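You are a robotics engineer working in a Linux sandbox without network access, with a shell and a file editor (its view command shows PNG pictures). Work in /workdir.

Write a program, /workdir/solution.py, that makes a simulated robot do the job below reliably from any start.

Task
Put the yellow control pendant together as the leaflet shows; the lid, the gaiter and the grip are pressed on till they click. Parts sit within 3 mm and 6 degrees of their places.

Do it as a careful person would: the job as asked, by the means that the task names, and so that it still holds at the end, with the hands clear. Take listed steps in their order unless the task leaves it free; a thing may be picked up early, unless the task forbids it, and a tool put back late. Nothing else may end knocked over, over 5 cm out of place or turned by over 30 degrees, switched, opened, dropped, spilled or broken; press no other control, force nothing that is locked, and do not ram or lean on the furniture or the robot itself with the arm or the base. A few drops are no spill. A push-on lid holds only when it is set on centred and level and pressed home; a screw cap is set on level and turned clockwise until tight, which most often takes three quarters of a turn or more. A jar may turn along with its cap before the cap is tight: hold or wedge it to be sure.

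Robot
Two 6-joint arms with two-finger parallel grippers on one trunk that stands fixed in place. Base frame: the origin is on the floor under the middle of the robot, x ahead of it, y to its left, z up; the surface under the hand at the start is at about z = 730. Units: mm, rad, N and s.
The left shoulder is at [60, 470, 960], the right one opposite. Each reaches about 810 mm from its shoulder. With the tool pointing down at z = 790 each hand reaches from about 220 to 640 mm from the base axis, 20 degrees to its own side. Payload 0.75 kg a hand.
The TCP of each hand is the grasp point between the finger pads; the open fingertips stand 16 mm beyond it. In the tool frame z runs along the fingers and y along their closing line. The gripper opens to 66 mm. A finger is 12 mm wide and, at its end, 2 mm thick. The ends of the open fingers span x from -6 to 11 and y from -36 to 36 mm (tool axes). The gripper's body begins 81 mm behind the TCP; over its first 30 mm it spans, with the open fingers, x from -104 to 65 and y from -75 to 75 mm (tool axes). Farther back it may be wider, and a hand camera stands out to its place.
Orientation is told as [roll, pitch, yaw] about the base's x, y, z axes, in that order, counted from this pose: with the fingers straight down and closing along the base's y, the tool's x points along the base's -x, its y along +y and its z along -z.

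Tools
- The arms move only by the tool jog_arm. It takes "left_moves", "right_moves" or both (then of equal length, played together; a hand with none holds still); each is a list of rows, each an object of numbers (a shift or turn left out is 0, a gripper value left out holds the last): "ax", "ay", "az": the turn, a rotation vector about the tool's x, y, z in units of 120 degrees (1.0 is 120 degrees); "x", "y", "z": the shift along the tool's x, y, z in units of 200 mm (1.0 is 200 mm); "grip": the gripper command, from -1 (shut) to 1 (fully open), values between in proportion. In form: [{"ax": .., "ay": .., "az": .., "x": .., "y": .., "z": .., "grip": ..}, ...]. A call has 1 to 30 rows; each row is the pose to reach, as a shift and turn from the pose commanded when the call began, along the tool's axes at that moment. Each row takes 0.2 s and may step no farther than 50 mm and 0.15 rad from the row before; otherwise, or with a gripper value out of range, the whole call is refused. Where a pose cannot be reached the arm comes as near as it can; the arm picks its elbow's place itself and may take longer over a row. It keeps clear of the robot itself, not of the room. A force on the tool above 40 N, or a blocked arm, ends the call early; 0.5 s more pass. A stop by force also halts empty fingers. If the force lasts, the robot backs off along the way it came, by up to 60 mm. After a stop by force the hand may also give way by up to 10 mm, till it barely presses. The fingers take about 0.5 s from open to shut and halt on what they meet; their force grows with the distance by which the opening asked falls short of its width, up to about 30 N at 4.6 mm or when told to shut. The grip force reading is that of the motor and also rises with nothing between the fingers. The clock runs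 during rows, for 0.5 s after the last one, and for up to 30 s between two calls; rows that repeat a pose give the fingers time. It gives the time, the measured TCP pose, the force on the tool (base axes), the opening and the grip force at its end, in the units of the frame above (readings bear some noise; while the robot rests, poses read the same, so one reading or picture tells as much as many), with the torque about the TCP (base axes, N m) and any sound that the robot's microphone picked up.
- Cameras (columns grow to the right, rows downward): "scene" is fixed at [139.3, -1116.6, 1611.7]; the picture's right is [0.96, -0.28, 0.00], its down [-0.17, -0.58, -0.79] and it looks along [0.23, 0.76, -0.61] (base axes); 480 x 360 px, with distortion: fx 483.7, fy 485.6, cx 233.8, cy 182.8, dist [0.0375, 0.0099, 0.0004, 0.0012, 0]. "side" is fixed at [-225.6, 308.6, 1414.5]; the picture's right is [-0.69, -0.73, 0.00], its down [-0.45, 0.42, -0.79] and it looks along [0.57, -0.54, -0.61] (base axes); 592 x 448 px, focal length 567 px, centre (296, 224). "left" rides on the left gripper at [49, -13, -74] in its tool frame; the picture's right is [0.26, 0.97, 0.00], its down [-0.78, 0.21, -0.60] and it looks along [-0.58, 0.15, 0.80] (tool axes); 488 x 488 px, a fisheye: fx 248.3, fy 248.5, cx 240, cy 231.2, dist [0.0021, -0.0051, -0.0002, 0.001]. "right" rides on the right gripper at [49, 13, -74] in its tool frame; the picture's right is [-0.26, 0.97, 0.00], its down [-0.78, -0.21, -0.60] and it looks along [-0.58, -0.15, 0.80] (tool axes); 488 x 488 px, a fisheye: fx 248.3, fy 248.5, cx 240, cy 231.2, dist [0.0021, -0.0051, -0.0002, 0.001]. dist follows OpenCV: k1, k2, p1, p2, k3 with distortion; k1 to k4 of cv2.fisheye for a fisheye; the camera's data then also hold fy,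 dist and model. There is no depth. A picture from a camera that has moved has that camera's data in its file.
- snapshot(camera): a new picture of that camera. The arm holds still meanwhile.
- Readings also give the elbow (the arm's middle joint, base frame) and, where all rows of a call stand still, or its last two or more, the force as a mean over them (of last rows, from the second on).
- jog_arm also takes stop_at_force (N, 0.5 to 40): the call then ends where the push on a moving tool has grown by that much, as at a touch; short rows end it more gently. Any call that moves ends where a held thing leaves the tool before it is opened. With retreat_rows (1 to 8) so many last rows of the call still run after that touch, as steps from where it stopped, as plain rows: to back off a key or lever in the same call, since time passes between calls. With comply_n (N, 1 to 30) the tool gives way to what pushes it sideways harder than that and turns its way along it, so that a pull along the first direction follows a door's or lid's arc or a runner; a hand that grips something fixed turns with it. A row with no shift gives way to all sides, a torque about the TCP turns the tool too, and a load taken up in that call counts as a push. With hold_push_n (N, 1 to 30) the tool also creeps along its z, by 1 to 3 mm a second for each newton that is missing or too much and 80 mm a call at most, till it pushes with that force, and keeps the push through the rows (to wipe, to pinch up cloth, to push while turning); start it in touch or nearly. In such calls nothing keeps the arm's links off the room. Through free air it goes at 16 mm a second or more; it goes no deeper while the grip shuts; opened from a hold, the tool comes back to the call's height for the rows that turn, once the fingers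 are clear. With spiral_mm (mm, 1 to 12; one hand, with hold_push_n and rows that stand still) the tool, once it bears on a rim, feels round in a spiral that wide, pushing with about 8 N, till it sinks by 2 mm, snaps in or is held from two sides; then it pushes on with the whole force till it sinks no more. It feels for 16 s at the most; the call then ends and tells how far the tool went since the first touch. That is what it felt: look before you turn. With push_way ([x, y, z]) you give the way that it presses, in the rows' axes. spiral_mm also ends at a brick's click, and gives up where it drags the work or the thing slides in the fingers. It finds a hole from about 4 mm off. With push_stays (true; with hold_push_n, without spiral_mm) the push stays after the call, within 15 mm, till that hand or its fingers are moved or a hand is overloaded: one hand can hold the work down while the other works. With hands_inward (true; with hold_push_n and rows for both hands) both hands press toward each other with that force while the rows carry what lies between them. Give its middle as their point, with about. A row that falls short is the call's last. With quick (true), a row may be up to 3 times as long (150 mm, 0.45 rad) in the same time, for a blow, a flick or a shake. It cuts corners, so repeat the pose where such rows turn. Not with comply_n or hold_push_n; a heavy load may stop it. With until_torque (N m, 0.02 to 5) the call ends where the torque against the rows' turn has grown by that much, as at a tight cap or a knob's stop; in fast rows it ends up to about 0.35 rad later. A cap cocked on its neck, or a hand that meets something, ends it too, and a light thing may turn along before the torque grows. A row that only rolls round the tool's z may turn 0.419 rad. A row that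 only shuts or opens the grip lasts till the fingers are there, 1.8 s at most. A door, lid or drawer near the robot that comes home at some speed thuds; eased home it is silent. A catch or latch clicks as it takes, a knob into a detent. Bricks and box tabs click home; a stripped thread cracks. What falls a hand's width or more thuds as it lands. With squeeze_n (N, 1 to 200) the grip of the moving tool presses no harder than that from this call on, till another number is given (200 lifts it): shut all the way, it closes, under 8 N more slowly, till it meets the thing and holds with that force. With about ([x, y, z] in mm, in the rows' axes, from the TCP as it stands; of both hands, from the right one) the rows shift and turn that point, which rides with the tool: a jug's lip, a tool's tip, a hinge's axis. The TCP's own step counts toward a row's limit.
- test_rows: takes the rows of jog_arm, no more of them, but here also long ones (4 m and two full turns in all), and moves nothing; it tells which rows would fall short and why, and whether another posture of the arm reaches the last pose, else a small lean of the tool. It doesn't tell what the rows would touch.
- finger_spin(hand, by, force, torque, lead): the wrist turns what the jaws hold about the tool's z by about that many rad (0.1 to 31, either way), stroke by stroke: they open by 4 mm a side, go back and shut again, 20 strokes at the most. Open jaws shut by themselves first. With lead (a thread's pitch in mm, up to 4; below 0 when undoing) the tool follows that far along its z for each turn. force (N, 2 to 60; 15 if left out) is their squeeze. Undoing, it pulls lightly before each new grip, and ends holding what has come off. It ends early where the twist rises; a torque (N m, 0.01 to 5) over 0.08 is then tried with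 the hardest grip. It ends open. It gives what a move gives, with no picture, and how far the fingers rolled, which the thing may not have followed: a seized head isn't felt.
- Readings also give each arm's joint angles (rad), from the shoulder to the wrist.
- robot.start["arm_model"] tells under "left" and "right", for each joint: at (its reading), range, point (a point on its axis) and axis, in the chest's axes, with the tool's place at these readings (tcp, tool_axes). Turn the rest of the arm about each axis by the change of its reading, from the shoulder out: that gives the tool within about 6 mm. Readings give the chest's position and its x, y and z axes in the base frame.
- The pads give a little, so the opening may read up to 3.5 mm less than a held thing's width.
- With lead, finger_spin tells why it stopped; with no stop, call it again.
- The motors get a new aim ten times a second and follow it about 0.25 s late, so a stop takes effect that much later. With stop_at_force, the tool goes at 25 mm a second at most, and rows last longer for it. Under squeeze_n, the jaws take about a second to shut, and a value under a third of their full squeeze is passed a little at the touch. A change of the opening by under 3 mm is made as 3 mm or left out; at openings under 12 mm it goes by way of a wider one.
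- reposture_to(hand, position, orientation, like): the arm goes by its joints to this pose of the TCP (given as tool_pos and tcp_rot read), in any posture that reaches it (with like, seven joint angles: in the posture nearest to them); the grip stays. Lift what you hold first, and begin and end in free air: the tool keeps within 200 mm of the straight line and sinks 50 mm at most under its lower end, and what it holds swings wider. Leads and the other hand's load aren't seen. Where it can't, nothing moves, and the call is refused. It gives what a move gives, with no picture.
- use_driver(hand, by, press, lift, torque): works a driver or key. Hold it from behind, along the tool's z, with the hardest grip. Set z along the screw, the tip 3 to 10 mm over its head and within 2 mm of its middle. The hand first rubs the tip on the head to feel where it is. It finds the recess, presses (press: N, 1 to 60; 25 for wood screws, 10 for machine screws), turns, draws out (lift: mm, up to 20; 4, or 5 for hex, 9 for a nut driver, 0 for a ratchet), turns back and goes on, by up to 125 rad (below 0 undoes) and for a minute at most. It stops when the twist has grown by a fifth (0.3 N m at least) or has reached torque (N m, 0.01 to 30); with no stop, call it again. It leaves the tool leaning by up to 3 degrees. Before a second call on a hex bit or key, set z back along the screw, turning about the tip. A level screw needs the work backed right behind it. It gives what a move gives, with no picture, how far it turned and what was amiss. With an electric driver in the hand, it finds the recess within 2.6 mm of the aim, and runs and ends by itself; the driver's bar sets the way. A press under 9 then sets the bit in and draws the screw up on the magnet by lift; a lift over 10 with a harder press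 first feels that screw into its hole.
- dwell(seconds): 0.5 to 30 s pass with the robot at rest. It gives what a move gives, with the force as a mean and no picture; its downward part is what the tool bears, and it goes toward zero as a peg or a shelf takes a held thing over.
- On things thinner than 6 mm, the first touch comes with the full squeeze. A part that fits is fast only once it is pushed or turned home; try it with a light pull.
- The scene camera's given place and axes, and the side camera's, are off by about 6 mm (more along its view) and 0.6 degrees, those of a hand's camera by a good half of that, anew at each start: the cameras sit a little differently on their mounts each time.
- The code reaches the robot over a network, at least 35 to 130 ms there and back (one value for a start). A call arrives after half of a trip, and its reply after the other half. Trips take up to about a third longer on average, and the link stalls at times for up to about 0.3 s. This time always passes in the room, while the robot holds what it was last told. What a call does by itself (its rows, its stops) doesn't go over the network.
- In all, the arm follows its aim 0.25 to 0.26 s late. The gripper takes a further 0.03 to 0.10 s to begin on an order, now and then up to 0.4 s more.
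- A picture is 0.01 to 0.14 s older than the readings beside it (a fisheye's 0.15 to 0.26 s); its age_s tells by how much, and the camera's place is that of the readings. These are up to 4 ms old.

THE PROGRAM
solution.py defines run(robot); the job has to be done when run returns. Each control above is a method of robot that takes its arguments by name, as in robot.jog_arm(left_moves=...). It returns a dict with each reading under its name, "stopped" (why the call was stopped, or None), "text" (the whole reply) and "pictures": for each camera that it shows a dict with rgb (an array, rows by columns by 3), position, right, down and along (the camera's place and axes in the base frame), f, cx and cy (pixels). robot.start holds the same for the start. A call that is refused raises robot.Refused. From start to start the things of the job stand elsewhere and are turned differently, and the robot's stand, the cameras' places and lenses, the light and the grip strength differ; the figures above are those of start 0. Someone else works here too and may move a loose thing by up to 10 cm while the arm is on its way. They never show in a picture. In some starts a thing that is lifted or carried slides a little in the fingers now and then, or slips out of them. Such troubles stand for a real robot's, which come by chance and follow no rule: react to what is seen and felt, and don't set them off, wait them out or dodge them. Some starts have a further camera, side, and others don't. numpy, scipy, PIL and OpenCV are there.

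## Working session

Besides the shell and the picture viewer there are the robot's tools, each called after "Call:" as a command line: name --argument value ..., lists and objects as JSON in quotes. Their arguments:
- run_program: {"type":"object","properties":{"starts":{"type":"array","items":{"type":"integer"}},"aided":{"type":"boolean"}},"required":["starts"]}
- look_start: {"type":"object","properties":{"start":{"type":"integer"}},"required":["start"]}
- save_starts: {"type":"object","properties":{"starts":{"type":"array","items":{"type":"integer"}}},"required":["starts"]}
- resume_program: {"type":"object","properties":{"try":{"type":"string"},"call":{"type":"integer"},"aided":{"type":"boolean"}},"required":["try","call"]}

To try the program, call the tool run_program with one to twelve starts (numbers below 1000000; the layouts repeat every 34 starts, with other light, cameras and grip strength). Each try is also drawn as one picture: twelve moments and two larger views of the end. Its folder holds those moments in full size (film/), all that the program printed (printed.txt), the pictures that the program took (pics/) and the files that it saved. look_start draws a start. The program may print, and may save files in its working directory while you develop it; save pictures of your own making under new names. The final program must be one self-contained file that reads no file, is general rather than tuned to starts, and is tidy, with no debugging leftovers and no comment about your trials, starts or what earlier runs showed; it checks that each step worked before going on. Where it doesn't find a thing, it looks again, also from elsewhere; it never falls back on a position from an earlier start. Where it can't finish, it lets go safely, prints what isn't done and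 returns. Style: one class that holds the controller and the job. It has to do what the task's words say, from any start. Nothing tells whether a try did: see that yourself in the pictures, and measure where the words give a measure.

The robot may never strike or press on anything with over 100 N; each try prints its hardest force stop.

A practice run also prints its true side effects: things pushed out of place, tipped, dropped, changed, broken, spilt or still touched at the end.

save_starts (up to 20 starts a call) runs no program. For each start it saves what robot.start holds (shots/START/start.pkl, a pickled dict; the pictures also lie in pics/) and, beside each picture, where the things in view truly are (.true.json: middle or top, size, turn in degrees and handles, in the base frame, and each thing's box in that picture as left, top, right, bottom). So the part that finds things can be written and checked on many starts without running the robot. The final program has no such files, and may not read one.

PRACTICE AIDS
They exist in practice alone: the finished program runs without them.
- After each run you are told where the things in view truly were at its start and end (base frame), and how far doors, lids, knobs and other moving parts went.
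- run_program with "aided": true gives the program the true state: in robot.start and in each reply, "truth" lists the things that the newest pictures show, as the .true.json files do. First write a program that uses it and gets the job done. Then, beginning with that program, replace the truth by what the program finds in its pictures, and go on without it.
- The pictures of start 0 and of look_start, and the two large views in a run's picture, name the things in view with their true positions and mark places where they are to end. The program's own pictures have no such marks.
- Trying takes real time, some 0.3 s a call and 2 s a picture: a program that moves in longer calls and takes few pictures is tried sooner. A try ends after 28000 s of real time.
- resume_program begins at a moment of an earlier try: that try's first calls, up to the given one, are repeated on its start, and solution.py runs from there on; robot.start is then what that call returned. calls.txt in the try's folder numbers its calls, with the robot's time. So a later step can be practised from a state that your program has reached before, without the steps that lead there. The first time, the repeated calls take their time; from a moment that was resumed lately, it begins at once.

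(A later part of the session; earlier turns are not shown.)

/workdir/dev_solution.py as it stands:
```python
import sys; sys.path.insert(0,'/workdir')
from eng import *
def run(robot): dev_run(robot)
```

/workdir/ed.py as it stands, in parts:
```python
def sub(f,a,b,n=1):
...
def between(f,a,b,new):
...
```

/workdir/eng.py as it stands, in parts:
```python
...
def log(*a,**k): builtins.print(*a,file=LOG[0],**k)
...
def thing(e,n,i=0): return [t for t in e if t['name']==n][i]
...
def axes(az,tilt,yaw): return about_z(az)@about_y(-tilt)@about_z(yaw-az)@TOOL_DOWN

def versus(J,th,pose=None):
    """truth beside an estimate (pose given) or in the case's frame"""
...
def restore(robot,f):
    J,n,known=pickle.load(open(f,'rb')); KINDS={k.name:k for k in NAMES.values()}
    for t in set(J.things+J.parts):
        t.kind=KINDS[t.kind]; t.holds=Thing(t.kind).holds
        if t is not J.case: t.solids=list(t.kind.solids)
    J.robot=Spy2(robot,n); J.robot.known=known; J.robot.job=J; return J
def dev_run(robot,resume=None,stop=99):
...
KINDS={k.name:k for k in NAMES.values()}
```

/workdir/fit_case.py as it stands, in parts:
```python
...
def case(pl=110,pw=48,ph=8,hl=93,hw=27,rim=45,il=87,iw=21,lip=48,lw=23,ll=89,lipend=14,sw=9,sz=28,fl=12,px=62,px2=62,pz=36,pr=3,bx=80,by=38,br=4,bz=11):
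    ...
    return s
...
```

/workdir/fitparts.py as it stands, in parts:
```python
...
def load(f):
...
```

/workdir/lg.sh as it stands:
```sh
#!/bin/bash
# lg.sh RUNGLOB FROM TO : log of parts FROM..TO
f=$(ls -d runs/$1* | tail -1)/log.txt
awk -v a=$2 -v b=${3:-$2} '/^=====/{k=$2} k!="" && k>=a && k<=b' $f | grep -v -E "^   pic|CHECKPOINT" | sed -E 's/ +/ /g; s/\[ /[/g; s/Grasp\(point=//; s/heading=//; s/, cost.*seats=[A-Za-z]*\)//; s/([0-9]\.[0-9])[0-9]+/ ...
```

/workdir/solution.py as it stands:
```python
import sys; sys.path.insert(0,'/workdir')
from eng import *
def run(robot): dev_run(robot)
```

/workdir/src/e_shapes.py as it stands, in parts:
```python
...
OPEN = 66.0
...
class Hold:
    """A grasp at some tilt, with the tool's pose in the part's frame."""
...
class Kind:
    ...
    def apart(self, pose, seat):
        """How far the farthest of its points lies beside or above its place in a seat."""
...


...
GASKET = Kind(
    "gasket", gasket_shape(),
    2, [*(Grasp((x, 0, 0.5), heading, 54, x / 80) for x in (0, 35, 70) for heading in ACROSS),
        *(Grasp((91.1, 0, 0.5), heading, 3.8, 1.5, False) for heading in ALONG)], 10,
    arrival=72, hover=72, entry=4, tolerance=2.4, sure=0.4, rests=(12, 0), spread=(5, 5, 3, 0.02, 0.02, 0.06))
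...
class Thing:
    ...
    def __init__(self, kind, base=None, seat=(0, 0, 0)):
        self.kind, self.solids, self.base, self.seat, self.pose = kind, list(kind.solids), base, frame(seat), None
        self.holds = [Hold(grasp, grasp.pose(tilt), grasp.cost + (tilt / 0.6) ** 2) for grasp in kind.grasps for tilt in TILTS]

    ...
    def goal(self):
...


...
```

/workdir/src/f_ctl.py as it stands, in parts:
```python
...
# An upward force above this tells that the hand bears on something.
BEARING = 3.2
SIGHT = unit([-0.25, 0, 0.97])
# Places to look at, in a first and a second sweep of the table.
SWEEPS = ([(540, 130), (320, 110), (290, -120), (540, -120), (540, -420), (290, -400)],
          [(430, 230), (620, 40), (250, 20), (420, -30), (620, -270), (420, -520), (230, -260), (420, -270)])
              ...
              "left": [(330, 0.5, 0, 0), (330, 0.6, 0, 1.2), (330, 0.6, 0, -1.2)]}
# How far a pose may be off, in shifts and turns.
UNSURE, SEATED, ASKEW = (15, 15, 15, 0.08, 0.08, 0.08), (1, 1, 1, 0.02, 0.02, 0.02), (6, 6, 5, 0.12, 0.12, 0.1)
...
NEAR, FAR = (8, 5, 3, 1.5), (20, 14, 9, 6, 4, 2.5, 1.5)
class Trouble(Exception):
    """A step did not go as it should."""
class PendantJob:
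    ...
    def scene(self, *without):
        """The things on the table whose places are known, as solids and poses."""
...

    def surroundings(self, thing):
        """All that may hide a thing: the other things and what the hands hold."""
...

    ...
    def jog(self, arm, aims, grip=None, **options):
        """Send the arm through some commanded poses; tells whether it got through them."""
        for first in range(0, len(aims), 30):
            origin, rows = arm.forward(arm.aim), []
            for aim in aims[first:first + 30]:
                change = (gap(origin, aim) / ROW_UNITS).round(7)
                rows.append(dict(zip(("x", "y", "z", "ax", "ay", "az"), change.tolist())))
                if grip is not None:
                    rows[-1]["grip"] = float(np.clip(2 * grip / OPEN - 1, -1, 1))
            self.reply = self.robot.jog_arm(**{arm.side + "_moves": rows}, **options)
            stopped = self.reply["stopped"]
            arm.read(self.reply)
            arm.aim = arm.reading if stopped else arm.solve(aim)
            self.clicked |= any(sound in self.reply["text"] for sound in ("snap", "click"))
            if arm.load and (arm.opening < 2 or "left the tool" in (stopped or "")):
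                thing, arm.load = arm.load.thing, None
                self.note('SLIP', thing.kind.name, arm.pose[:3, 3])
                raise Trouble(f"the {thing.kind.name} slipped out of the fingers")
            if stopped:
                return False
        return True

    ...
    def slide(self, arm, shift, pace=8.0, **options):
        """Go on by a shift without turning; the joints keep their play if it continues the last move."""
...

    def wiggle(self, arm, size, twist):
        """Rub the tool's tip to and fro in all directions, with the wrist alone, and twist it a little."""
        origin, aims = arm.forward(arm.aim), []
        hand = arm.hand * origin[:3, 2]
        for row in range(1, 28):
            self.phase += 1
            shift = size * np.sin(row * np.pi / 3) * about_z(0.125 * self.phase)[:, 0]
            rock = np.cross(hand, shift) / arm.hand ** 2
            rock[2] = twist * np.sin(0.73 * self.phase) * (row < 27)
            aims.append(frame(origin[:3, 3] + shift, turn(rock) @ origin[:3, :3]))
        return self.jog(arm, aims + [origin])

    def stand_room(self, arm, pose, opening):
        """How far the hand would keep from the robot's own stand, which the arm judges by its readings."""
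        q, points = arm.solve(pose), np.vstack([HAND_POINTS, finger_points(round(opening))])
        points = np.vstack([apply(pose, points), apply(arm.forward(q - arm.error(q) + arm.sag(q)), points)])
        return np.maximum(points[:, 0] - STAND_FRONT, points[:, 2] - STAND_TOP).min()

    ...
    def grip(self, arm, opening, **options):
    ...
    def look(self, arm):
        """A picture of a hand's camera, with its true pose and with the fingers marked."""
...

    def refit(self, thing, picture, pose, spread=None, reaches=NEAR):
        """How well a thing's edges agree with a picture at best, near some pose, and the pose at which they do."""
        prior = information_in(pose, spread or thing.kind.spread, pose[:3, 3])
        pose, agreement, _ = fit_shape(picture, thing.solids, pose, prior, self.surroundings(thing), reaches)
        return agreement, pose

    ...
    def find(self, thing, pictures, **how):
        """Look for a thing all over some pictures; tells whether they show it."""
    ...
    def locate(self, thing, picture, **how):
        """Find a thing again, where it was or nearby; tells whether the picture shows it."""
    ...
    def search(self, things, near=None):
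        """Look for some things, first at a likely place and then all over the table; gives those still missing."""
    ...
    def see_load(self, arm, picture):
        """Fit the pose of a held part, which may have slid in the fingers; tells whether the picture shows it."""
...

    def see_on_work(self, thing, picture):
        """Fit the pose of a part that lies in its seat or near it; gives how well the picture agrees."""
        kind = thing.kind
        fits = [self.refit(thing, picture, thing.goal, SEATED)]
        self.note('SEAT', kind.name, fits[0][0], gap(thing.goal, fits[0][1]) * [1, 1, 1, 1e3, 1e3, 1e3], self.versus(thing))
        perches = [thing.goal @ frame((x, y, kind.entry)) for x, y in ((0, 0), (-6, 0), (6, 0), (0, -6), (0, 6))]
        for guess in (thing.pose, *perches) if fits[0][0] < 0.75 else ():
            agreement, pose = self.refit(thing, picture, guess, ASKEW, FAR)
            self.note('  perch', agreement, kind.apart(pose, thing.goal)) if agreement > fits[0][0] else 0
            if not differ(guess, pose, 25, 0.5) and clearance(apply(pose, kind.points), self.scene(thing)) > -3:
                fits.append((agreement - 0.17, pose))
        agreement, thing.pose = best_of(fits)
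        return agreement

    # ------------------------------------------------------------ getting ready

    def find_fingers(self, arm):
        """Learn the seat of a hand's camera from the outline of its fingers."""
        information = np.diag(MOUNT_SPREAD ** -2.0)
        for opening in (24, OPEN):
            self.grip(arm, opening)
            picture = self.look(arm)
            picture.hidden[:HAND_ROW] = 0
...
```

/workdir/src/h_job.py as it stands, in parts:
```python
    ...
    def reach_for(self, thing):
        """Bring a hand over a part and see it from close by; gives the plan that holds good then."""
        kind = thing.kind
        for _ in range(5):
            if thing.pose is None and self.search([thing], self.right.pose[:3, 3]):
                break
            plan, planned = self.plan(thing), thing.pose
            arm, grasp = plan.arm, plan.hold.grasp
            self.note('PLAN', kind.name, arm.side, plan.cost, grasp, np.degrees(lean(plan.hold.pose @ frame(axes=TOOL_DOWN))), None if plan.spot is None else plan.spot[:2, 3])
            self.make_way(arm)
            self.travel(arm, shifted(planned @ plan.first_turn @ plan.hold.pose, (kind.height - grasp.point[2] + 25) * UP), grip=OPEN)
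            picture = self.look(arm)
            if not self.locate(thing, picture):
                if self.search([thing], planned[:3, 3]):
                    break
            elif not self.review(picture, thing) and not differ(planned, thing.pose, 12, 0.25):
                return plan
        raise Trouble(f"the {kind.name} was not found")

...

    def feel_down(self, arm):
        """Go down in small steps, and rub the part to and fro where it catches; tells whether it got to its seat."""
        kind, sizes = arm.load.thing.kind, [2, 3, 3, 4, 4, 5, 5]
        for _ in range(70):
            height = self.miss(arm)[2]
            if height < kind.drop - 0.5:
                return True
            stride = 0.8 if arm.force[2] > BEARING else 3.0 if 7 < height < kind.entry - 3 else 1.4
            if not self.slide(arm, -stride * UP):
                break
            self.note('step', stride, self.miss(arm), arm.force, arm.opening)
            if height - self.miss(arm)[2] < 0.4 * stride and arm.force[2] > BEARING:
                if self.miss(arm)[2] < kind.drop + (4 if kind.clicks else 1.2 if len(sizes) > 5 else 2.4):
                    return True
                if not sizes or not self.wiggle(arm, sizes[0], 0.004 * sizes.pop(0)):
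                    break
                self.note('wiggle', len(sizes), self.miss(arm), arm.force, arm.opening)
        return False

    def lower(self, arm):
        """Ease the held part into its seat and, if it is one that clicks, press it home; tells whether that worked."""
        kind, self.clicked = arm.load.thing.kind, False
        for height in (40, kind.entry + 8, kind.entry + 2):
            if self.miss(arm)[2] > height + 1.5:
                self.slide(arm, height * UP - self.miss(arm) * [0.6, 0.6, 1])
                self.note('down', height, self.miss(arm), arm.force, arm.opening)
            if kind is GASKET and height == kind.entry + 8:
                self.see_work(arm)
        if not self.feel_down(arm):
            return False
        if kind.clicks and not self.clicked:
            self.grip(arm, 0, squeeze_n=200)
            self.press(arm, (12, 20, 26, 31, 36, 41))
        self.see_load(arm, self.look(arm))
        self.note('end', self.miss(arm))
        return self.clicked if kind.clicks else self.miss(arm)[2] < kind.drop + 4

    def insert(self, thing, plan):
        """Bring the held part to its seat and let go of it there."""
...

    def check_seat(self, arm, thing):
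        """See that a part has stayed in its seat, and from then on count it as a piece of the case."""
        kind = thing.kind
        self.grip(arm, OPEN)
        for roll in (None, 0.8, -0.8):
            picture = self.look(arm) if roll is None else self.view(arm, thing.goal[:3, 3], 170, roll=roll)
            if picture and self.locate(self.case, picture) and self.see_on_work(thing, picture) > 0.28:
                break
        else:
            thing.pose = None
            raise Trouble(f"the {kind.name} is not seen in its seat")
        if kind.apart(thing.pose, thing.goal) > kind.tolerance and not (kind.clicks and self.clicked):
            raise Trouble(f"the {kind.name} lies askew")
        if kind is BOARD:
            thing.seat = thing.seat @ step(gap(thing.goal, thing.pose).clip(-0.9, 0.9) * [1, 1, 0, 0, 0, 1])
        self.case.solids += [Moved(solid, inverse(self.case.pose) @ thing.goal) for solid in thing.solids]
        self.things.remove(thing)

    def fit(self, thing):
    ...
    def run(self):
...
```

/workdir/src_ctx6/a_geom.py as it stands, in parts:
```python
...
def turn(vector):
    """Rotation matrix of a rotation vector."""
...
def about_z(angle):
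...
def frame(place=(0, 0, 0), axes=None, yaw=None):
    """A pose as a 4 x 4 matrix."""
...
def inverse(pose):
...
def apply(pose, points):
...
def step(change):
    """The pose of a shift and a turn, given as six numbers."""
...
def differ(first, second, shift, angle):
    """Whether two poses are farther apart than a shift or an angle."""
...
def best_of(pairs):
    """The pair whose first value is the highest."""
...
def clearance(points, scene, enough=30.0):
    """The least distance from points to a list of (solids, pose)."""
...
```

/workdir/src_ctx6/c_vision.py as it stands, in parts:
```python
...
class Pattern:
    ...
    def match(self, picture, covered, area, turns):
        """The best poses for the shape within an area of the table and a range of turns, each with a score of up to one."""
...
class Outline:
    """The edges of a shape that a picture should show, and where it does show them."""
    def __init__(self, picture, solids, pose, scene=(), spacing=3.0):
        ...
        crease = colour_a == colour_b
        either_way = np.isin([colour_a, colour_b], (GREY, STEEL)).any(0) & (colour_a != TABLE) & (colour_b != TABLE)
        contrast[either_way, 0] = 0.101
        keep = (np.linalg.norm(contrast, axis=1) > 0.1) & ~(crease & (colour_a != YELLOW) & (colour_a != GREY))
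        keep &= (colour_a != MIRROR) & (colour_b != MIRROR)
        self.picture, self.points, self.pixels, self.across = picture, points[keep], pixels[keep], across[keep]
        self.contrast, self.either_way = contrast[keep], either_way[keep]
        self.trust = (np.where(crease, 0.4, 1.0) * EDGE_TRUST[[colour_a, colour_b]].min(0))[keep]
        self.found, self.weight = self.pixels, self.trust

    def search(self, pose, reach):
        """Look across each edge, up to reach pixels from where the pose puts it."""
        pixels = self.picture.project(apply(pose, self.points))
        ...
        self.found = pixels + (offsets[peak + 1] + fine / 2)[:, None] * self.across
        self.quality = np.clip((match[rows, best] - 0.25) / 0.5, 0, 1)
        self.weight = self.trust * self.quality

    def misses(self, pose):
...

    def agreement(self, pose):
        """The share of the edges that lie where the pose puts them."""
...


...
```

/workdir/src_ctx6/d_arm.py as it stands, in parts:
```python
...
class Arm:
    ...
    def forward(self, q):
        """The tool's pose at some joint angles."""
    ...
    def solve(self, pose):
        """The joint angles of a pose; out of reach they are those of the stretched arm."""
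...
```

View /workdir/v/a.png

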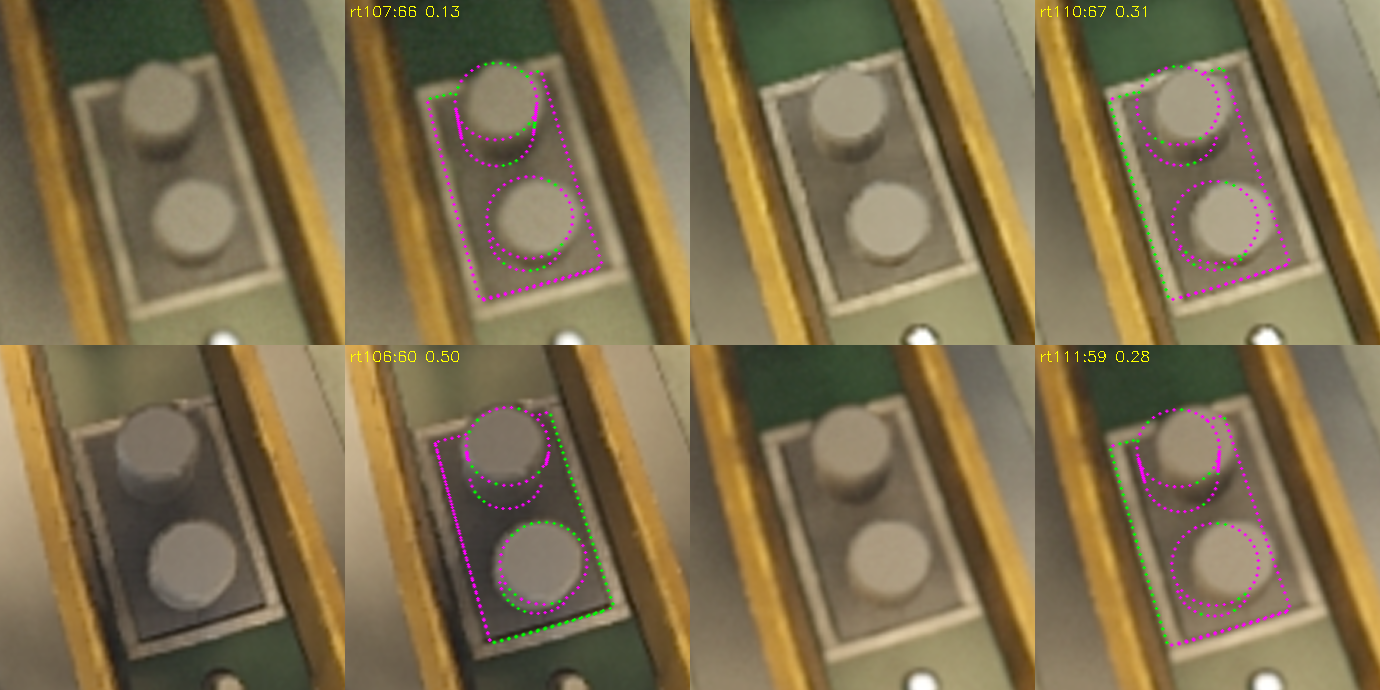

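```bash
cd /workdir && cat > /tmp/e.py <<'EOF'
import sys; sys.path.insert(0,'/workdir')
from ed import *
between('c_vision.py','    def agreement(self, pose):',None,'''
def fit_shape(pictures, solids, guess, spread, scene=(), reaches=(6, 4, 2.5, 1.5)):
    """Move a shape till its edges match one or more pictures; spread tells how sure the guess is, in its own axes.

    Gives the pose, the share of edges that agree, and the information matrix.
    """
    def misses(at):
        return np.concatenate([outline.misses(at) for outline in outlines])

    spread = np.asarray(spread, float)
    prior = np.diag(spread ** -2.0) if spread.ndim == 1 else spread
    pose, nudges = guess, np.diag([0.02] * 3 + [2e-4] * 3)
    for reach in reaches:
        outlines = [Outline(picture, solids, pose, scene) for picture in np.atleast_1d(pictures)]
        outlines = [outline for outline in outlines if len(outline.points) >= 8]
        if not outlines:
            return guess, 0.0, prior
        weights = np.concatenate([outline.search(pose, reach) for outline in outlines])
        for scale in np.geomspace(reach / 2, max(reach / 5, 0.45), 4):
            miss = misses(pose)
            rates = np.stack([(misses(pose @ step(n)) - miss) / n.sum() for n in nudges], 1)
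            weight = weights / (1 + (miss / scale) ** 2) ** 2 / EDGE_NOISE ** 2
            information = rates.T @ (weight[:, None] * rates) + prior
            pose = pose @ step(-np.linalg.solve(information, rates.T @ (weight * miss) + prior @ gap(guess, pose)))
    agreement = weights @ (np.abs(misses(pose)) < 1.1) / (sum(outline.trust.sum() for outline in outlines) + 4)
    return pose, float(agreement), information
''')
sub('c_vision.py','''        self.quality = np.clip((match[rows, best] - 0.25) / 0.5, 0, 1)
        self.weight = self.trust * self.quality
''','''        self.quality = np.clip((match[rows, best] - 0.25) / 0.5, 0, 1)
        return self.trust * self.quality
''')
sub('c_vision.py','        self.found, self.weight = self.pixels, self.trust\n','        self.found = self.pixels\n')
sub('c_vision.py','up to reach pixels from where the pose puts it."""','up to reach pixels from where the pose puts it; gives the weight of each find."""')

between('f_ctl.py','    def wiggle(self, arm, size, twist):','    def stand_room','''    def wiggle(self, arm, centre, size):
        """Rub the tool's tip to and fro in all directions round a near point, with the wrist alone, and twist it a little."""
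        origin, aims = arm.forward(arm.aim), []
        hand = arm.hand * origin[:3, 2]
        for row in range(1, 28):
            self.phase += 1
            shift = centre + size * np.sin(row * np.pi / 3) * about_z(0.125 * self.phase)[:, 0]
            rock = np.cross(hand, shift) / arm.hand ** 2
            rock[2] = 0.004 * size * np.sin(0.73 * self.phase) * (row < 27)
            aims.append(frame(origin[:3, 3] + shift, turn(rock) @ origin[:3, :3]))
        return self.jog(arm, aims + [origin])

''')
between('f_ctl.py','    def see_on_work(self, thing, picture):','    # ------------------------------------------------------------ getting ready','''    def see_on_work(self, thing, pictures):
        """Fit the pose of a part that lies in its seat or near it; gives how well the pictures agree."""
        kind = thing.kind
        fits = [self.refit(thing, pictures, thing.goal, SEATED)]
        self.note('SEAT', kind.name, len(pictures), fits[0][0], gap(thing.goal, fits[0][1]) * [1, 1, 1, 1e3, 1e3, 1e3], kind.apart(fits[0][1], thing.goal), self.versus(thing))
        perches = [thing.goal @ frame((x, y, kind.entry)) for x, y in ((0, 0), (-6, 0), (6, 0), (0, -6), (0, 6))]
        for guess in (thing.pose, *perches) if fits[0][0] < 0.75 and len(pictures) > 1 else ():
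            agreement, pose = self.refit(thing, pictures, guess, ASKEW, FAR)
            self.note('  perch', agreement, kind.apart(pose, thing.goal)) if agreement > fits[0][0] else 0
            if not differ(guess, pose, 25, 0.7) and clearance(apply(pose, kind.points), self.scene(thing)) > -3:
                fits.append((agreement - 0.12, pose))
        agreement, thing.pose = best_of(fits)
        return agreement

''')
sub('f_ctl.py','# How far a pose may be off','SEAT_VIEWS = [(170, 0.45, 1.5, -1.2), (170, 0.45, -1.5, 1.2), (170, 0.4, 0, 0)]\n# How far a pose may be off')
sub('f_ctl.py','    def refit(self, thing, picture, pose, spread=None, reaches=NEAR):\n        """How well a thing\'s edges agree with a picture at best','    def refit(self, thing, pictures, pose, spread=None, reaches=NEAR):\n        """How well a thing\'s edges agree with pictures at best')
sub('f_ctl.py','fit_shape(picture, thing.solids, pose, prior, self.surroundings(thing), reaches)','fit_shape(pictures, thing.solids, pose, prior, self.surroundings(thing), reaches)')
sub('f_ctl.py','''                thing, arm.load = arm.load.thing, None
''','''                thing, arm.load = arm.load.thing, None
                thing.lost_at = arm.pose[:3, 3]
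''')
sub('e_shapes.py','''        self.holds = [Hold(''','''        self.lost_at = None
        self.holds = [Hold(''')
sub('h_job.py','self.search([thing], self.right.pose[:3, 3])','self.search([thing], thing.lost_at)')

between('h_job.py','    def feel_down(self, arm):','    def lower(self, arm):','''    def feel_down(self, arm):
        """Go down in small steps, and rub the part to and fro where it catches; tells whether it got to its seat."""
        kind, held, rubs = arm.load.thing.kind, arm.load.pose, 0
        for _ in range(80):
            height = self.miss(arm)[2]
            if height < kind.drop - 0.5:
                return True
            if arm.force[2] < BEARING + 1 + 0.3 * rubs:
                stride = 0.7 if arm.force[2] > BEARING else 3.0 if 7 < height < kind.entry - 6 else 1.1
                if not self.slide(arm, -stride * UP):
                    break
                self.note('step', stride, self.miss(arm), arm.force, arm.opening)
                if height - self.miss(arm)[2] > 0.5 * stride or arm.force[2] < BEARING:
                    continue
            if self.miss(arm)[2] < kind.drop + (4 if kind.clicks else 1.1 + 0.15 * rubs):
                return True
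            if rubs:
                self.see_load(arm, self.look(arm))
            if rubs == len(RUBS) or differ(held, arm.load.pose, 4, 0.12):
                break
            if not self.wiggle(arm, -(self.miss(arm) * [1, 1, 0]).clip(-2.5, 2.5), min(RUBS[rubs], kind.squeeze / 2)):
                break
            rubs += 1
            self.note('wiggle', rubs, self.miss(arm), arm.force, arm.opening)
        return False

''')
sub('f_ctl.py','BEARING = 3.2\n','BEARING = 3.2\n# How widely a part that catches is rubbed about, try by try.\nRUBS = (1.8, 2.5, 3, 4, 4, 5, 5, 5)\n')
between('h_job.py','    def check_seat(self, arm, thing):','        if kind.apart(thing.pose','''    def check_seat(self, arm, thing):
        """See that a part has stayed in its seat, from more sides if in doubt, and from then on count it as a piece of the case."""
        kind, pictures, agreement = thing.kind, [], 0.0
        self.grip(arm, OPEN)
        for view in (None, *SEAT_VIEWS):
            picture, before = self.view(arm, thing.goal[:3, 3], *view) if view else self.look(arm), self.case.pose
            if picture and self.locate(self.case, picture):
                for earlier in pictures:
                    earlier.pose = self.case.pose @ inverse(before) @ earlier.pose
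                pictures.append(picture)
                if len(pictures) != 2:
                    agreement = self.see_on_work(thing, pictures)
                if len(pictures) == 3 or agreement > 0.7 and kind is not GASKET and kind.apart(thing.pose, thing.goal) < 2:
                    break
        if agreement < 0.25:
            thing.pose, thing.lost_at = None, thing.goal[:3, 3]
            raise Trouble(f"the {kind.name} is not seen in its seat")
''')
sub('/workdir/eng.py',"        t.kind=KINDS[t.kind]; t.holds","        t.__dict__.setdefault('lost_at',None); t.kind=KINDS[t.kind]; t.holds")
EOF
python /tmp/e.py && python -c "import eng" && grep CHECKPOINT runs/031_start106/log.txt runs/031_start108/log.txt runs/031_start107/log.txt | tr '\n' ' ' | sed 's/runs.031_start//g; s/.log.txt:CHECKPOINT//g'; cat > rs.sh <<'EOF'
#!/bin/bash
# rs.sh RUN N [STOP] : dev solution that resumes at checkpoint N of RUN
printf "import sys; sys.path.insert(0,'/workdir')\nfrom eng import *\ndef run(robot): dev_run(robot,'/workdir/runs/$1/ck_$2.pkl',${3:-99})\n" > /workdir/solution.py
grep "CHECKPOINT $2 " /workdir/runs/$1/log.txt
EOF
chmod +x rs.sh; ./rs.sh 031_start106 5 8
```

```text
106 0 call 45 106 1 call 84 106 2 call 129 106 3 call 169 106 4 call 210 106 5 call 271 106 6 call 306 106 7 call 370 108 0 call 45 108 1 call 88 108 2 call 157 108 3 call 191 107 0 call 45 107 1 call 97 107 2 call 140 107 3 call 175 107 4 call 211 107 5 call 290 CHECKPOINT 5 call 271
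```

Call:
resume_program --try "031_start106" --call 271 --aided true

```text
start 106: the program ran to its end; ended at 780 s after 150 calls; force stops 0; side effects: none; picture: runs/032_start106/film.png
truly, at the start (base frame, mm): pendant case middle [449.0, -123.0, 754.0], turned 113.0 degrees; slot grommet middle [247.0, -260.0, 739.0], turned 48.0 degrees; damper ring middle [306.0, -55.0, 736.0], turned 170.0 degrees; slot grommet middle [409.0, -381.0, 739.0], turned 22.0 degrees; damper ring middle [508.0, -398.0, 736.0], turned -25.0 degrees; joystick board middle [476.0, 271.0, 773.0], turned -96.0 degrees; rubber keypad middle [397.0, -326.0, 744.0], turned -170.0 degrees; lid gasket middle [508.0, 151.0, 744.0], turned -115.0 degrees; clamp collar middle [333.0, -407.0, 734.0], turned -61.0 degrees; pendant lid middle [267.0, 94.0, 738.0], turned -94.0 degrees; stick gaiter middle [530.0, -313.0, 747.0], turned 83.0 degrees; stick grip middle [310.0, -98.0, 743.0], turned 42.0 degrees; wooden board rest middle [473.0, 167.0, 736.0], turned -115.0 degrees; pendant leaflet middle [689.0, -213.0, 863.0], turned -86.0 degrees
truly, at the end (base frame, mm): pendant case middle [449.0, -123.0, 754.0], turned 113.0 degrees; slot grommet middle [413.0, -41.0, 765.0], turned -67.0 degrees; damper ring middle [424.0, -67.0, 752.0], turned 98.0 degrees; slot grommet middle [484.0, -206.0, 765.0], turned 113.0 degrees; damper ring middle [473.0, -180.0, 752.0], turned 76.0 degrees; joystick board middle [448.0, -124.0, 795.0], turned 113.0 degrees; rubber keypad middle [458.0, -146.0, 774.0], turned -67.0 degrees; lid gasket middle [449.0, -123.0, 776.0], turned -67.0 degrees; clamp collar middle [333.0, -407.0, 734.0], turned -61.0 degrees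; pendant lid middle [449.0, -123.0, 779.0], turned 113.0 degrees; stick gaiter middle [530.0, -313.0, 747.0], turned 83.0 degrees; stick grip middle [310.0, -98.0, 743.0], turned 42.0 degrees; wooden board rest middle [472.0, 168.0, 736.0], turned -115.0 degrees; pendant leaflet middle [689.0, -213.0, 863.0], turned -86.0 degrees
Stopped: dev stop. Not fitted: gaiter, collar, grip cpu 21
```

```bash
cd /workdir && ./lg.sh 032 5 7 | grep -E "SEAT|perch|wiggle|end|lined|=====|press|step 0.7"; cp dev_solution.py solution.py
```

```text
===== 5 keypad cpu 1
[538.3] lined up [1.5 1.6 9.7] [-5.6 -3.4 -0.4]
[542.5] step 0.7 [0.3 0.6 2.3 ] [1.4 -0.6 3.9] 14.5
[548.7] wiggle 1 [-0.4 -0.5 -0.3] [0.9 -0.4 0.7] 14.5
[550.7] end [-0.0 -1.1 -0. ]
[556.2] SEAT keypad 1 0.6 [-0.4 0.7 0.0 -0.9 8.0 -3.0] 1.0 TRUE [0.8 1.1 0.3] yaw 0 tilt 0 at [457.0, -146.0, 774.0]
[569.3] SEAT keypad 3 0.5 [-0.2 0.7 1.3 0.8 -6.9 -6.9] 1.6 TRUE [0.8 1.1 0.3] yaw 0 tilt 0 at [457.0, -146.0, 774.0]
===== 6 gasket cpu 7
[665.4] lined up [0.0 0.0 71.2] [-8.6 1.4 1.9]
[679.6] end [-0.1 0.5 0.2]
[684.8] SEAT gasket 1 0.9 [-0.1 -0.0 -0.4 2.4 -7.3 -0.6] 0.3 TRUE [-0. -0. 0.4] yaw 0 tilt 0 at [449.0, -123.0, 776.0]
[697.8] SEAT gasket 3 0.9 [-0. -0.0 -0.0 17.4 -3.3 -2.0] 0.7 TRUE [0. 0. 0.4] yaw 0 tilt 0 at [449.0, -123.0, 776.0]
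===== 7 lid cpu 16
[742.6] lined up [0.2 -0.4 13.1] [5.1 -6.5 3.6]
[753.8] press 12 [0.1 0.1 -0.2] [-2.1 -1.8 0.0] [-1.7 -1.9 16.5] 53.4
[755.4] press 20 [0.1 0.2 -0. ] [-3.1 -1.8 0.0] [0.3 -0.5 23.7] 53.4
[757.0] press 26 [0.5 -0.2 -1.5] [-5.1 -1.7 0.0] [1.4 0.8 27.1] 53.6
[758.4] end [0.4 -0.3 1.2]
[763.6] SEAT lid 1 0.9 [-2. 0.0 0.5 3.2 -10.0 -0.7] 2.6 TRUE [-0. 0. 0.2] yaw 0 tilt 0 at [449.0, -123.0, 779.0]
[773.9] SEAT lid 3 0.8 [-0.5 -0.1 1.1 -9.3 -1.4 0.3] 1.6 TRUE [0. 0. 0.2] yaw 0 tilt 0 at [449.0, -123.0, 779.0]
```

Call:
run_program --starts '[112,113,114,115,116,117]' --aided true

```text
start 112: the program ran to its end; ended at 961 s after 571 calls; force stops 0; side effects: none; picture: runs/033_start112/film.png
truly, at the start (base frame, mm): pendant case middle [496.0, -129.0, 754.0], turned -87.0 degrees; slot grommet middle [491.0, -416.0, 739.0], turned 8.0 degrees; damper ring middle [599.0, -253.0, 736.0], turned -11.0 degrees; slot grommet middle [353.0, -221.0, 739.0], turned 49.0 degrees; damper ring middle [429.0, -342.0, 736.0], turned 112.0 degrees; joystick board middle [555.0, 231.0, 776.0], turned 69.0 degrees; rubber keypad middle [568.0, -380.0, 744.0], turned 6.0 degrees; lid gasket middle [655.0, 165.0, 744.0], turned -83.0 degrees; clamp collar middle [374.0, -145.0, 734.0], turned 104.0 degrees; pendant lid middle [366.0, 126.0, 738.0], turned 65.0 degrees; stick gaiter middle [442.0, -286.0, 747.0], turned -168.0 degrees; stick grip middle [417.0, -394.0, 743.0], turned -29.0 degrees
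truly, at the end (base frame, mm): pendant case middle [496.0, -129.0, 754.0], turned -87.0 degrees; slot grommet middle [500.0, -219.0, 765.0], turned 93.0 degrees; damper ring middle [499.0, -191.0, 752.0], turned -33.0 degrees; slot grommet middle [492.0, -39.0, 765.0], turned -88.0 degrees; damper ring middle [494.0, -67.0, 752.0], turned -140.0 degrees; joystick board middle [496.0, -129.0, 795.0], turned -88.0 degrees; rubber keypad middle [495.0, -104.0, 774.0], turned 92.0 degrees; lid gasket middle [496.0, -130.0, 776.0], turned -87.0 degrees; clamp collar middle [498.0, -165.0, 791.0], turned 123.0 degrees; pendant lid middle [496.0, -129.0, 779.0], turned -87.0 degrees; stick gaiter middle [498.0, -164.0, 800.0], turned -158.0 degrees; stick grip middle [498.0, -164.0, 832.0], turned -134.0 degrees; wooden board rest middle [617.0, 160.0, 736.0], turned -83.0 degrees
[486.0] the keypad has slid too far in the fingers
The pendant is put together. cpu 70

start 113: the program ran to its end; ended at 1127 s after 578 calls; force stops 0; side effects: none; picture: runs/033_start113/film.png
truly, at the start (base frame, mm): pendant case middle [452.0, -188.0, 754.0], turned -91.0 degrees; slot grommet middle [360.0, -189.0, 739.0], turned 47.0 degrees; damper ring middle [612.0, -239.0, 736.0], turned -137.0 degrees; slot grommet middle [551.0, -371.0, 739.0], turned -113.0 degrees; damper ring middle [480.0, -24.0, 736.0], turned -105.0 degrees; joystick board middle [471.0, 75.0, 779.0], turned -100.0 degrees; rubber keypad middle [583.0, -89.0, 744.0], turned 22.0 degrees; lid gasket middle [553.0, 60.0, 744.0], turned -100.0 degrees; clamp collar middle [309.0, -100.0, 734.0], turned 20.0 degrees; pendant lid middle [325.0, 115.0, 738.0], turned -87.0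 degrees; stick gaiter middle [335.0, -450.0, 747.0], turned -114.0 degrees; stick grip middle [328.0, -362.0, 743.0], turned -15.0 degrees; wooden board rest middle [516.0, 67.0, 736.0], turned -100.0 degrees; pendant leaflet middle [752.0, -158.0, 863.0], turned -87.0 degrees
truly, at the end (base frame, mm): pendant case middle [452.0, -187.0, 754.0], turned -90.0 degrees; slot grommet middle [453.0, -97.0, 765.0], turned -91.0 degrees; damper ring middle [452.0, -249.0, 752.0], turned -172.0 degrees; slot grommet middle [452.0, -277.0, 765.0], turned -91.0 degrees; damper ring middle [453.0, -125.0, 752.0], turned -165.0 degrees; joystick board middle [453.0, -187.0, 795.0], turned -90.0 degrees; rubber keypad middle [453.0, -162.0, 774.0], turned -91.0 degrees; lid gasket middle [453.0, -187.0, 776.0], turned -90.0 degrees; clamp collar middle [309.0, -100.0, 734.0], turned 20.0 degrees; pendant lid middle [452.0, -187.0, 779.0], turned -91.0 degrees; stick gaiter middle [332.0, -449.0, 747.0], turned -118.0 degrees; stick grip middle [328.0, -362.0, 743.0], turned -15.0 degrees; wooden board rest middle [515.0, 67.0, 736.0], turned -100.0 degrees
[808.3] the gasket lies askew
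[898.1] the gasket lies askew
[1067.1] the fingers got no good hold of the gaiter
[1085.3] the fingers got no good hold of the gaiter
[1103.1] the fingers got no good hold of the gaiter
[1122.0] the fingers got no good hold of the gaiter
Stopped: the fingers got no good hold of the gaiter. Not fitted: gaiter, collar, grip cpu 100

start 114: the program ran to its end; ended at 1161 s after 646 calls; force stops 0; side effects: none; picture: runs/033_start114/film.png
truly, at the start (base frame, mm): pendant case middle [420.0, -160.0, 754.0], turned -90.0 degrees; slot grommet middle [415.0, -390.0, 739.0], turned -154.0 degrees; damper ring middle [275.0, -230.0, 736.0], turned -44.0 degrees; slot grommet middle [302.0, -357.0, 739.0], turned 94.0 degrees; damper ring middle [350.0, -309.0, 736.0], turned 138.0 degrees; joystick board middle [429.0, 151.0, 777.0], turned 101.0 degrees; rubber keypad middle [527.0, -231.0, 744.0], turned 114.0 degrees; lid gasket middle [516.0, 97.0, 744.0], turned -84.0 degrees; clamp collar middle [284.0, -114.0, 734.0], turned -155.0 degrees; pendant lid middle [271.0, 86.0, 738.0], turned -82.0 degrees; stick gaiter middle [528.0, -74.0, 747.0], turned -27.0 degrees; stick grip middle [377.0, -493.0, 743.0], turned -95.0 degrees; wooden board rest middle [478.0, 93.0, 736.0], turned -84.0 degrees; pendant leaflet middle [696.0, -204.0, 863.0], turned -83.0 degrees
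truly, at the end (base frame, mm): pendant case middle [420.0, -160.0, 754.0], turned -90.0 degrees; slot grommet middle [420.0, -250.0, 765.0], turned -91.0 degrees; damper ring middle [420.0, -98.0, 752.0], turned -79.0 degrees; slot grommet middle [420.0, -70.0, 765.0], turned -90.0 degrees; damper ring middle [420.0, -222.0, 752.0], turned 99.0 degrees; joystick board middle [420.0, -160.0, 795.0], turned -90.0 degrees; rubber keypad middle [419.0, -135.0, 774.0], turned -90.0 degrees; lid gasket middle [420.0, -160.0, 776.0], turned 90.0 degrees; clamp collar middle [284.0, -114.0, 734.0], turned -155.0 degrees; pendant lid middle [420.0, -160.0, 779.0], turned -90.0 degrees; stick gaiter middle [420.0, -195.0, 801.0], turned -107.0 degrees; stick grip middle [377.0, -493.0, 743.0], turned -95.0 degrees; wooden board rest middle [476.0, 94.0, 736.0], turned -84.0 degrees; pendant leaflet middle [696.0, -204.0, 863.0], turned -83.0 degrees
[714.2] the gasket lies askew
[794.5] the gasket lies askew
[977.5] the fingers got no good hold of the gaiter
[1040.5] the gaiter slipped out of the fingers
[1097.5] the gaiter was not found
[1154.8] the gaiter was not found
Stopped: the fingers got no good hold of the gaiter, the gaiter slipped out of the fingers, the gait cpu 88

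start 115: the program ran to its end; ended at 314 s after 184 calls; force stops 0; side effects: none; picture: runs/033_start115/film.png
truly, at the start (base frame, mm): pendant case middle [520.0, -110.0, 754.0], turned -90.0 degrees; slot grommet middle [578.0, -262.0, 739.0], turned -165.0 degrees; damper ring middle [599.0, -24.0, 736.0], turned 25.0 degrees; slot grommet middle [333.0, -163.0, 739.0], turned -18.0 degrees; damper ring middle [399.0, -289.0, 736.0], turned 44.0 degrees; joystick board middle [452.0, 125.0, 779.0], turned -92.0 degrees; rubber keypad middle [592.0, -310.0, 744.0], turned -4.0 degrees; lid gasket middle [561.0, 142.0, 744.0], turned -90.0 degrees; clamp collar middle [395.0, -203.0, 734.0], turned -10.0 degrees; pendant lid middle [327.0, -9.0, 738.0], turned -92.0 degrees; stick gaiter middle [408.0, -423.0, 747.0], turned 1.0 degrees; stick grip middle [397.0, -20.0, 743.0], turned 17.0 degrees; wooden board rest middle [523.0, 142.0, 736.0], turned -90.0 degrees; pendant leaflet middle [735.0, -22.0, 863.0], turned -88.0 degrees
truly, at the end (base frame, mm): pendant case middle [520.0, -110.0, 754.0], turned -90.0 degrees; slot grommet middle [520.0, -200.0, 765.0], turned -90.0 degrees; damper ring middle [599.0, -24.0, 736.0], turned 25.0 degrees; slot grommet middle [519.0, -20.0, 765.0], turned 91.0 degrees; damper ring middle [519.0, -48.0, 752.0], turned -29.0 degrees; joystick board middle [452.0, 125.0, 779.0], turned -92.0 degrees; rubber keypad middle [592.0, -310.0, 744.0], turned -4.0 degrees; lid gasket middle [561.0, 142.0, 744.0], turned -90.0 degrees; clamp collar middle [395.0, -203.0, 734.0], turned -10.0 degrees; pendant lid middle [327.0, -9.0, 738.0], turned -92.0 degrees; stick gaiter middle [408.0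, -423.0, 747.0], turned 1.0 degrees; stick grip middle [397.0, -20.0, 743.0], turned 17.0 degrees; wooden board rest middle [523.0, 142.0, 736.0], turned -90.0 degrees
[304.0] the damper ring is out of reach
[304.0] the damper ring is out of reach
[304.0] the damper ring is out of reach
[304.0] the damper ring is out of reach
Stopped: the damper ring is out of reach. Not fitted: damper ring, joystick board, keypad, gasket, l cpu 26

start 116: the program ran to its end; ended at 1128 s after 608 calls; force stops 0; side effects: cp grip is still touched; picture: runs/033_start116/film.png
truly, at the start (base frame, mm): pendant case middle [470.0, -160.0, 754.0], turned -90.0 degrees; slot grommet middle [313.0, -188.0, 739.0], turned -31.0 degrees; damper ring middle [468.0, -374.0, 736.0], turned 46.0 degrees; slot grommet middle [321.0, -324.0, 739.0], turned -114.0 degrees; damper ring middle [337.0, -398.0, 736.0], turned 162.0 degrees; joystick board middle [477.0, 116.0, 779.0], turned -97.0 degrees; rubber keypad middle [596.0, -431.0, 744.0], turned 30.0 degrees; lid gasket middle [537.0, 108.0, 744.0], turned -106.0 degrees; clamp collar middle [357.0, -63.0, 734.0], turned 51.0 degrees; pendant lid middle [349.0, 101.0, 738.0], turned -75.0 degrees; stick gaiter middle [575.0, -258.0, 747.0], turned -17.0 degrees; stick grip middle [592.0, -52.0, 743.0], turned -104.0 degrees; wooden board rest middle [500.0, 118.0, 736.0], turned -106.0 degrees
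truly, at the end (base frame, mm): pendant case middle [470.0, -160.0, 754.0], turned -90.0 degrees; slot grommet middle [470.0, -70.0, 765.0], turned 89.0 degrees; damper ring middle [470.0, -98.0, 752.0], turned -59.0 degrees; slot grommet middle [470.0, -250.0, 765.0], turned -90.0 degrees; damper ring middle [470.0, -222.0, 752.0], turned 8.0 degrees; joystick board middle [470.0, -160.0, 795.0], turned -90.0 degrees; rubber keypad middle [469.0, -135.0, 774.0], turned 90.0 degrees; lid gasket middle [470.0, -160.0, 776.0], turned -90.0 degrees; clamp collar middle [470.0, -194.0, 791.0], turned 27.0 degrees; pendant lid middle [470.0, -160.0, 779.0], turned -90.0 degrees; stick gaiter middle [470.0, -195.0, 800.0], turned 173.0 degrees; stick grip middle [469.0, -194.0, 852.0], turned 109.0 degrees; pendant leaflet middle [741.0, -106.0, 863.0], turned -94.0 degrees; wooden board rest middle [499.0, 116.0, 736.0], turned -107.0 degrees
CRASH  in g
    s.n+=1; r=f(**k)
              ~^^^^^
           ~~~~~~~~~~~~^^
Refused: row 1 steps farther than a row can; nothing moved

[744.7] the gasket lies askew
[944.6] the fingers got no good hold of the gaiter cpu 102

start 117: the program ran to its end; ended at 1086 s after 611 calls; force stops 0; side effects: none; picture: runs/033_start117/film.png
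truly, at the start (base frame, mm): pendant case middle [372.0, -198.0, 754.0], turned -90.0 degrees; slot grommet middle [332.0, -490.0, 739.0], turned -131.0 degrees; damper ring middle [499.0, -418.0, 736.0], turned 19.0 degrees; slot grommet middle [387.0, -375.0, 739.0], turned 78.0 degrees; damper ring middle [226.0, -371.0, 736.0], turned -149.0 degrees; joystick board middle [372.0, 131.0, 777.0], turned 72.0 degrees; rubber keypad middle [355.0, -435.0, 744.0], turned 146.0 degrees; lid gasket middle [435.0, 53.0, 744.0], turned -96.0 degrees; clamp collar middle [256.0, -271.0, 734.0], turned -78.0 degrees; pendant lid middle [214.0, 33.0, 738.0], turned -78.0 degrees; stick gaiter middle [473.0, -236.0, 747.0], turned 159.0 degrees; stick grip middle [233.0, -184.0, 743.0], turned 165.0 degrees; wooden board rest middle [397.0, 57.0, 736.0], turned -96.0 degrees; pendant leaflet middle [642.0, -231.0, 863.0], turned -87.0 degrees
truly, at the end (base frame, mm): pendant case middle [372.0, -198.0, 754.0], turned -90.0 degrees; slot grommet middle [371.0, -108.0, 765.0], turned 91.0 degrees; damper ring middle [372.0, -136.0, 752.0], turned 83.0 degrees; slot grommet middle [373.0, -289.0, 765.0], turned 90.0 degrees; damper ring middle [373.0, -260.0, 752.0], turned 30.0 degrees; joystick board middle [372.0, -198.0, 795.0], turned -90.0 degrees; rubber keypad middle [372.0, -174.0, 774.0], turned 90.0 degrees; lid gasket middle [373.0, -198.0, 776.0], turned 90.0 degrees; clamp collar middle [373.0, -234.0, 791.0], turned 177.0 degrees; pendant lid middle [372.0, -198.0, 779.0], turned -90.0 degrees; stick gaiter middle [372.0, -233.0, 800.0], turned -97.0 degrees; stick grip middle [372.0, -233.0, 832.0], turned 164.0 degrees; wooden board rest middle [397.0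, 56.0, 736.0], turned -96.0 degrees; pendant leaflet middle [642.0, -231.0, 863.0], turned -87.0 degrees
The pendant is put together. cpu 72
```

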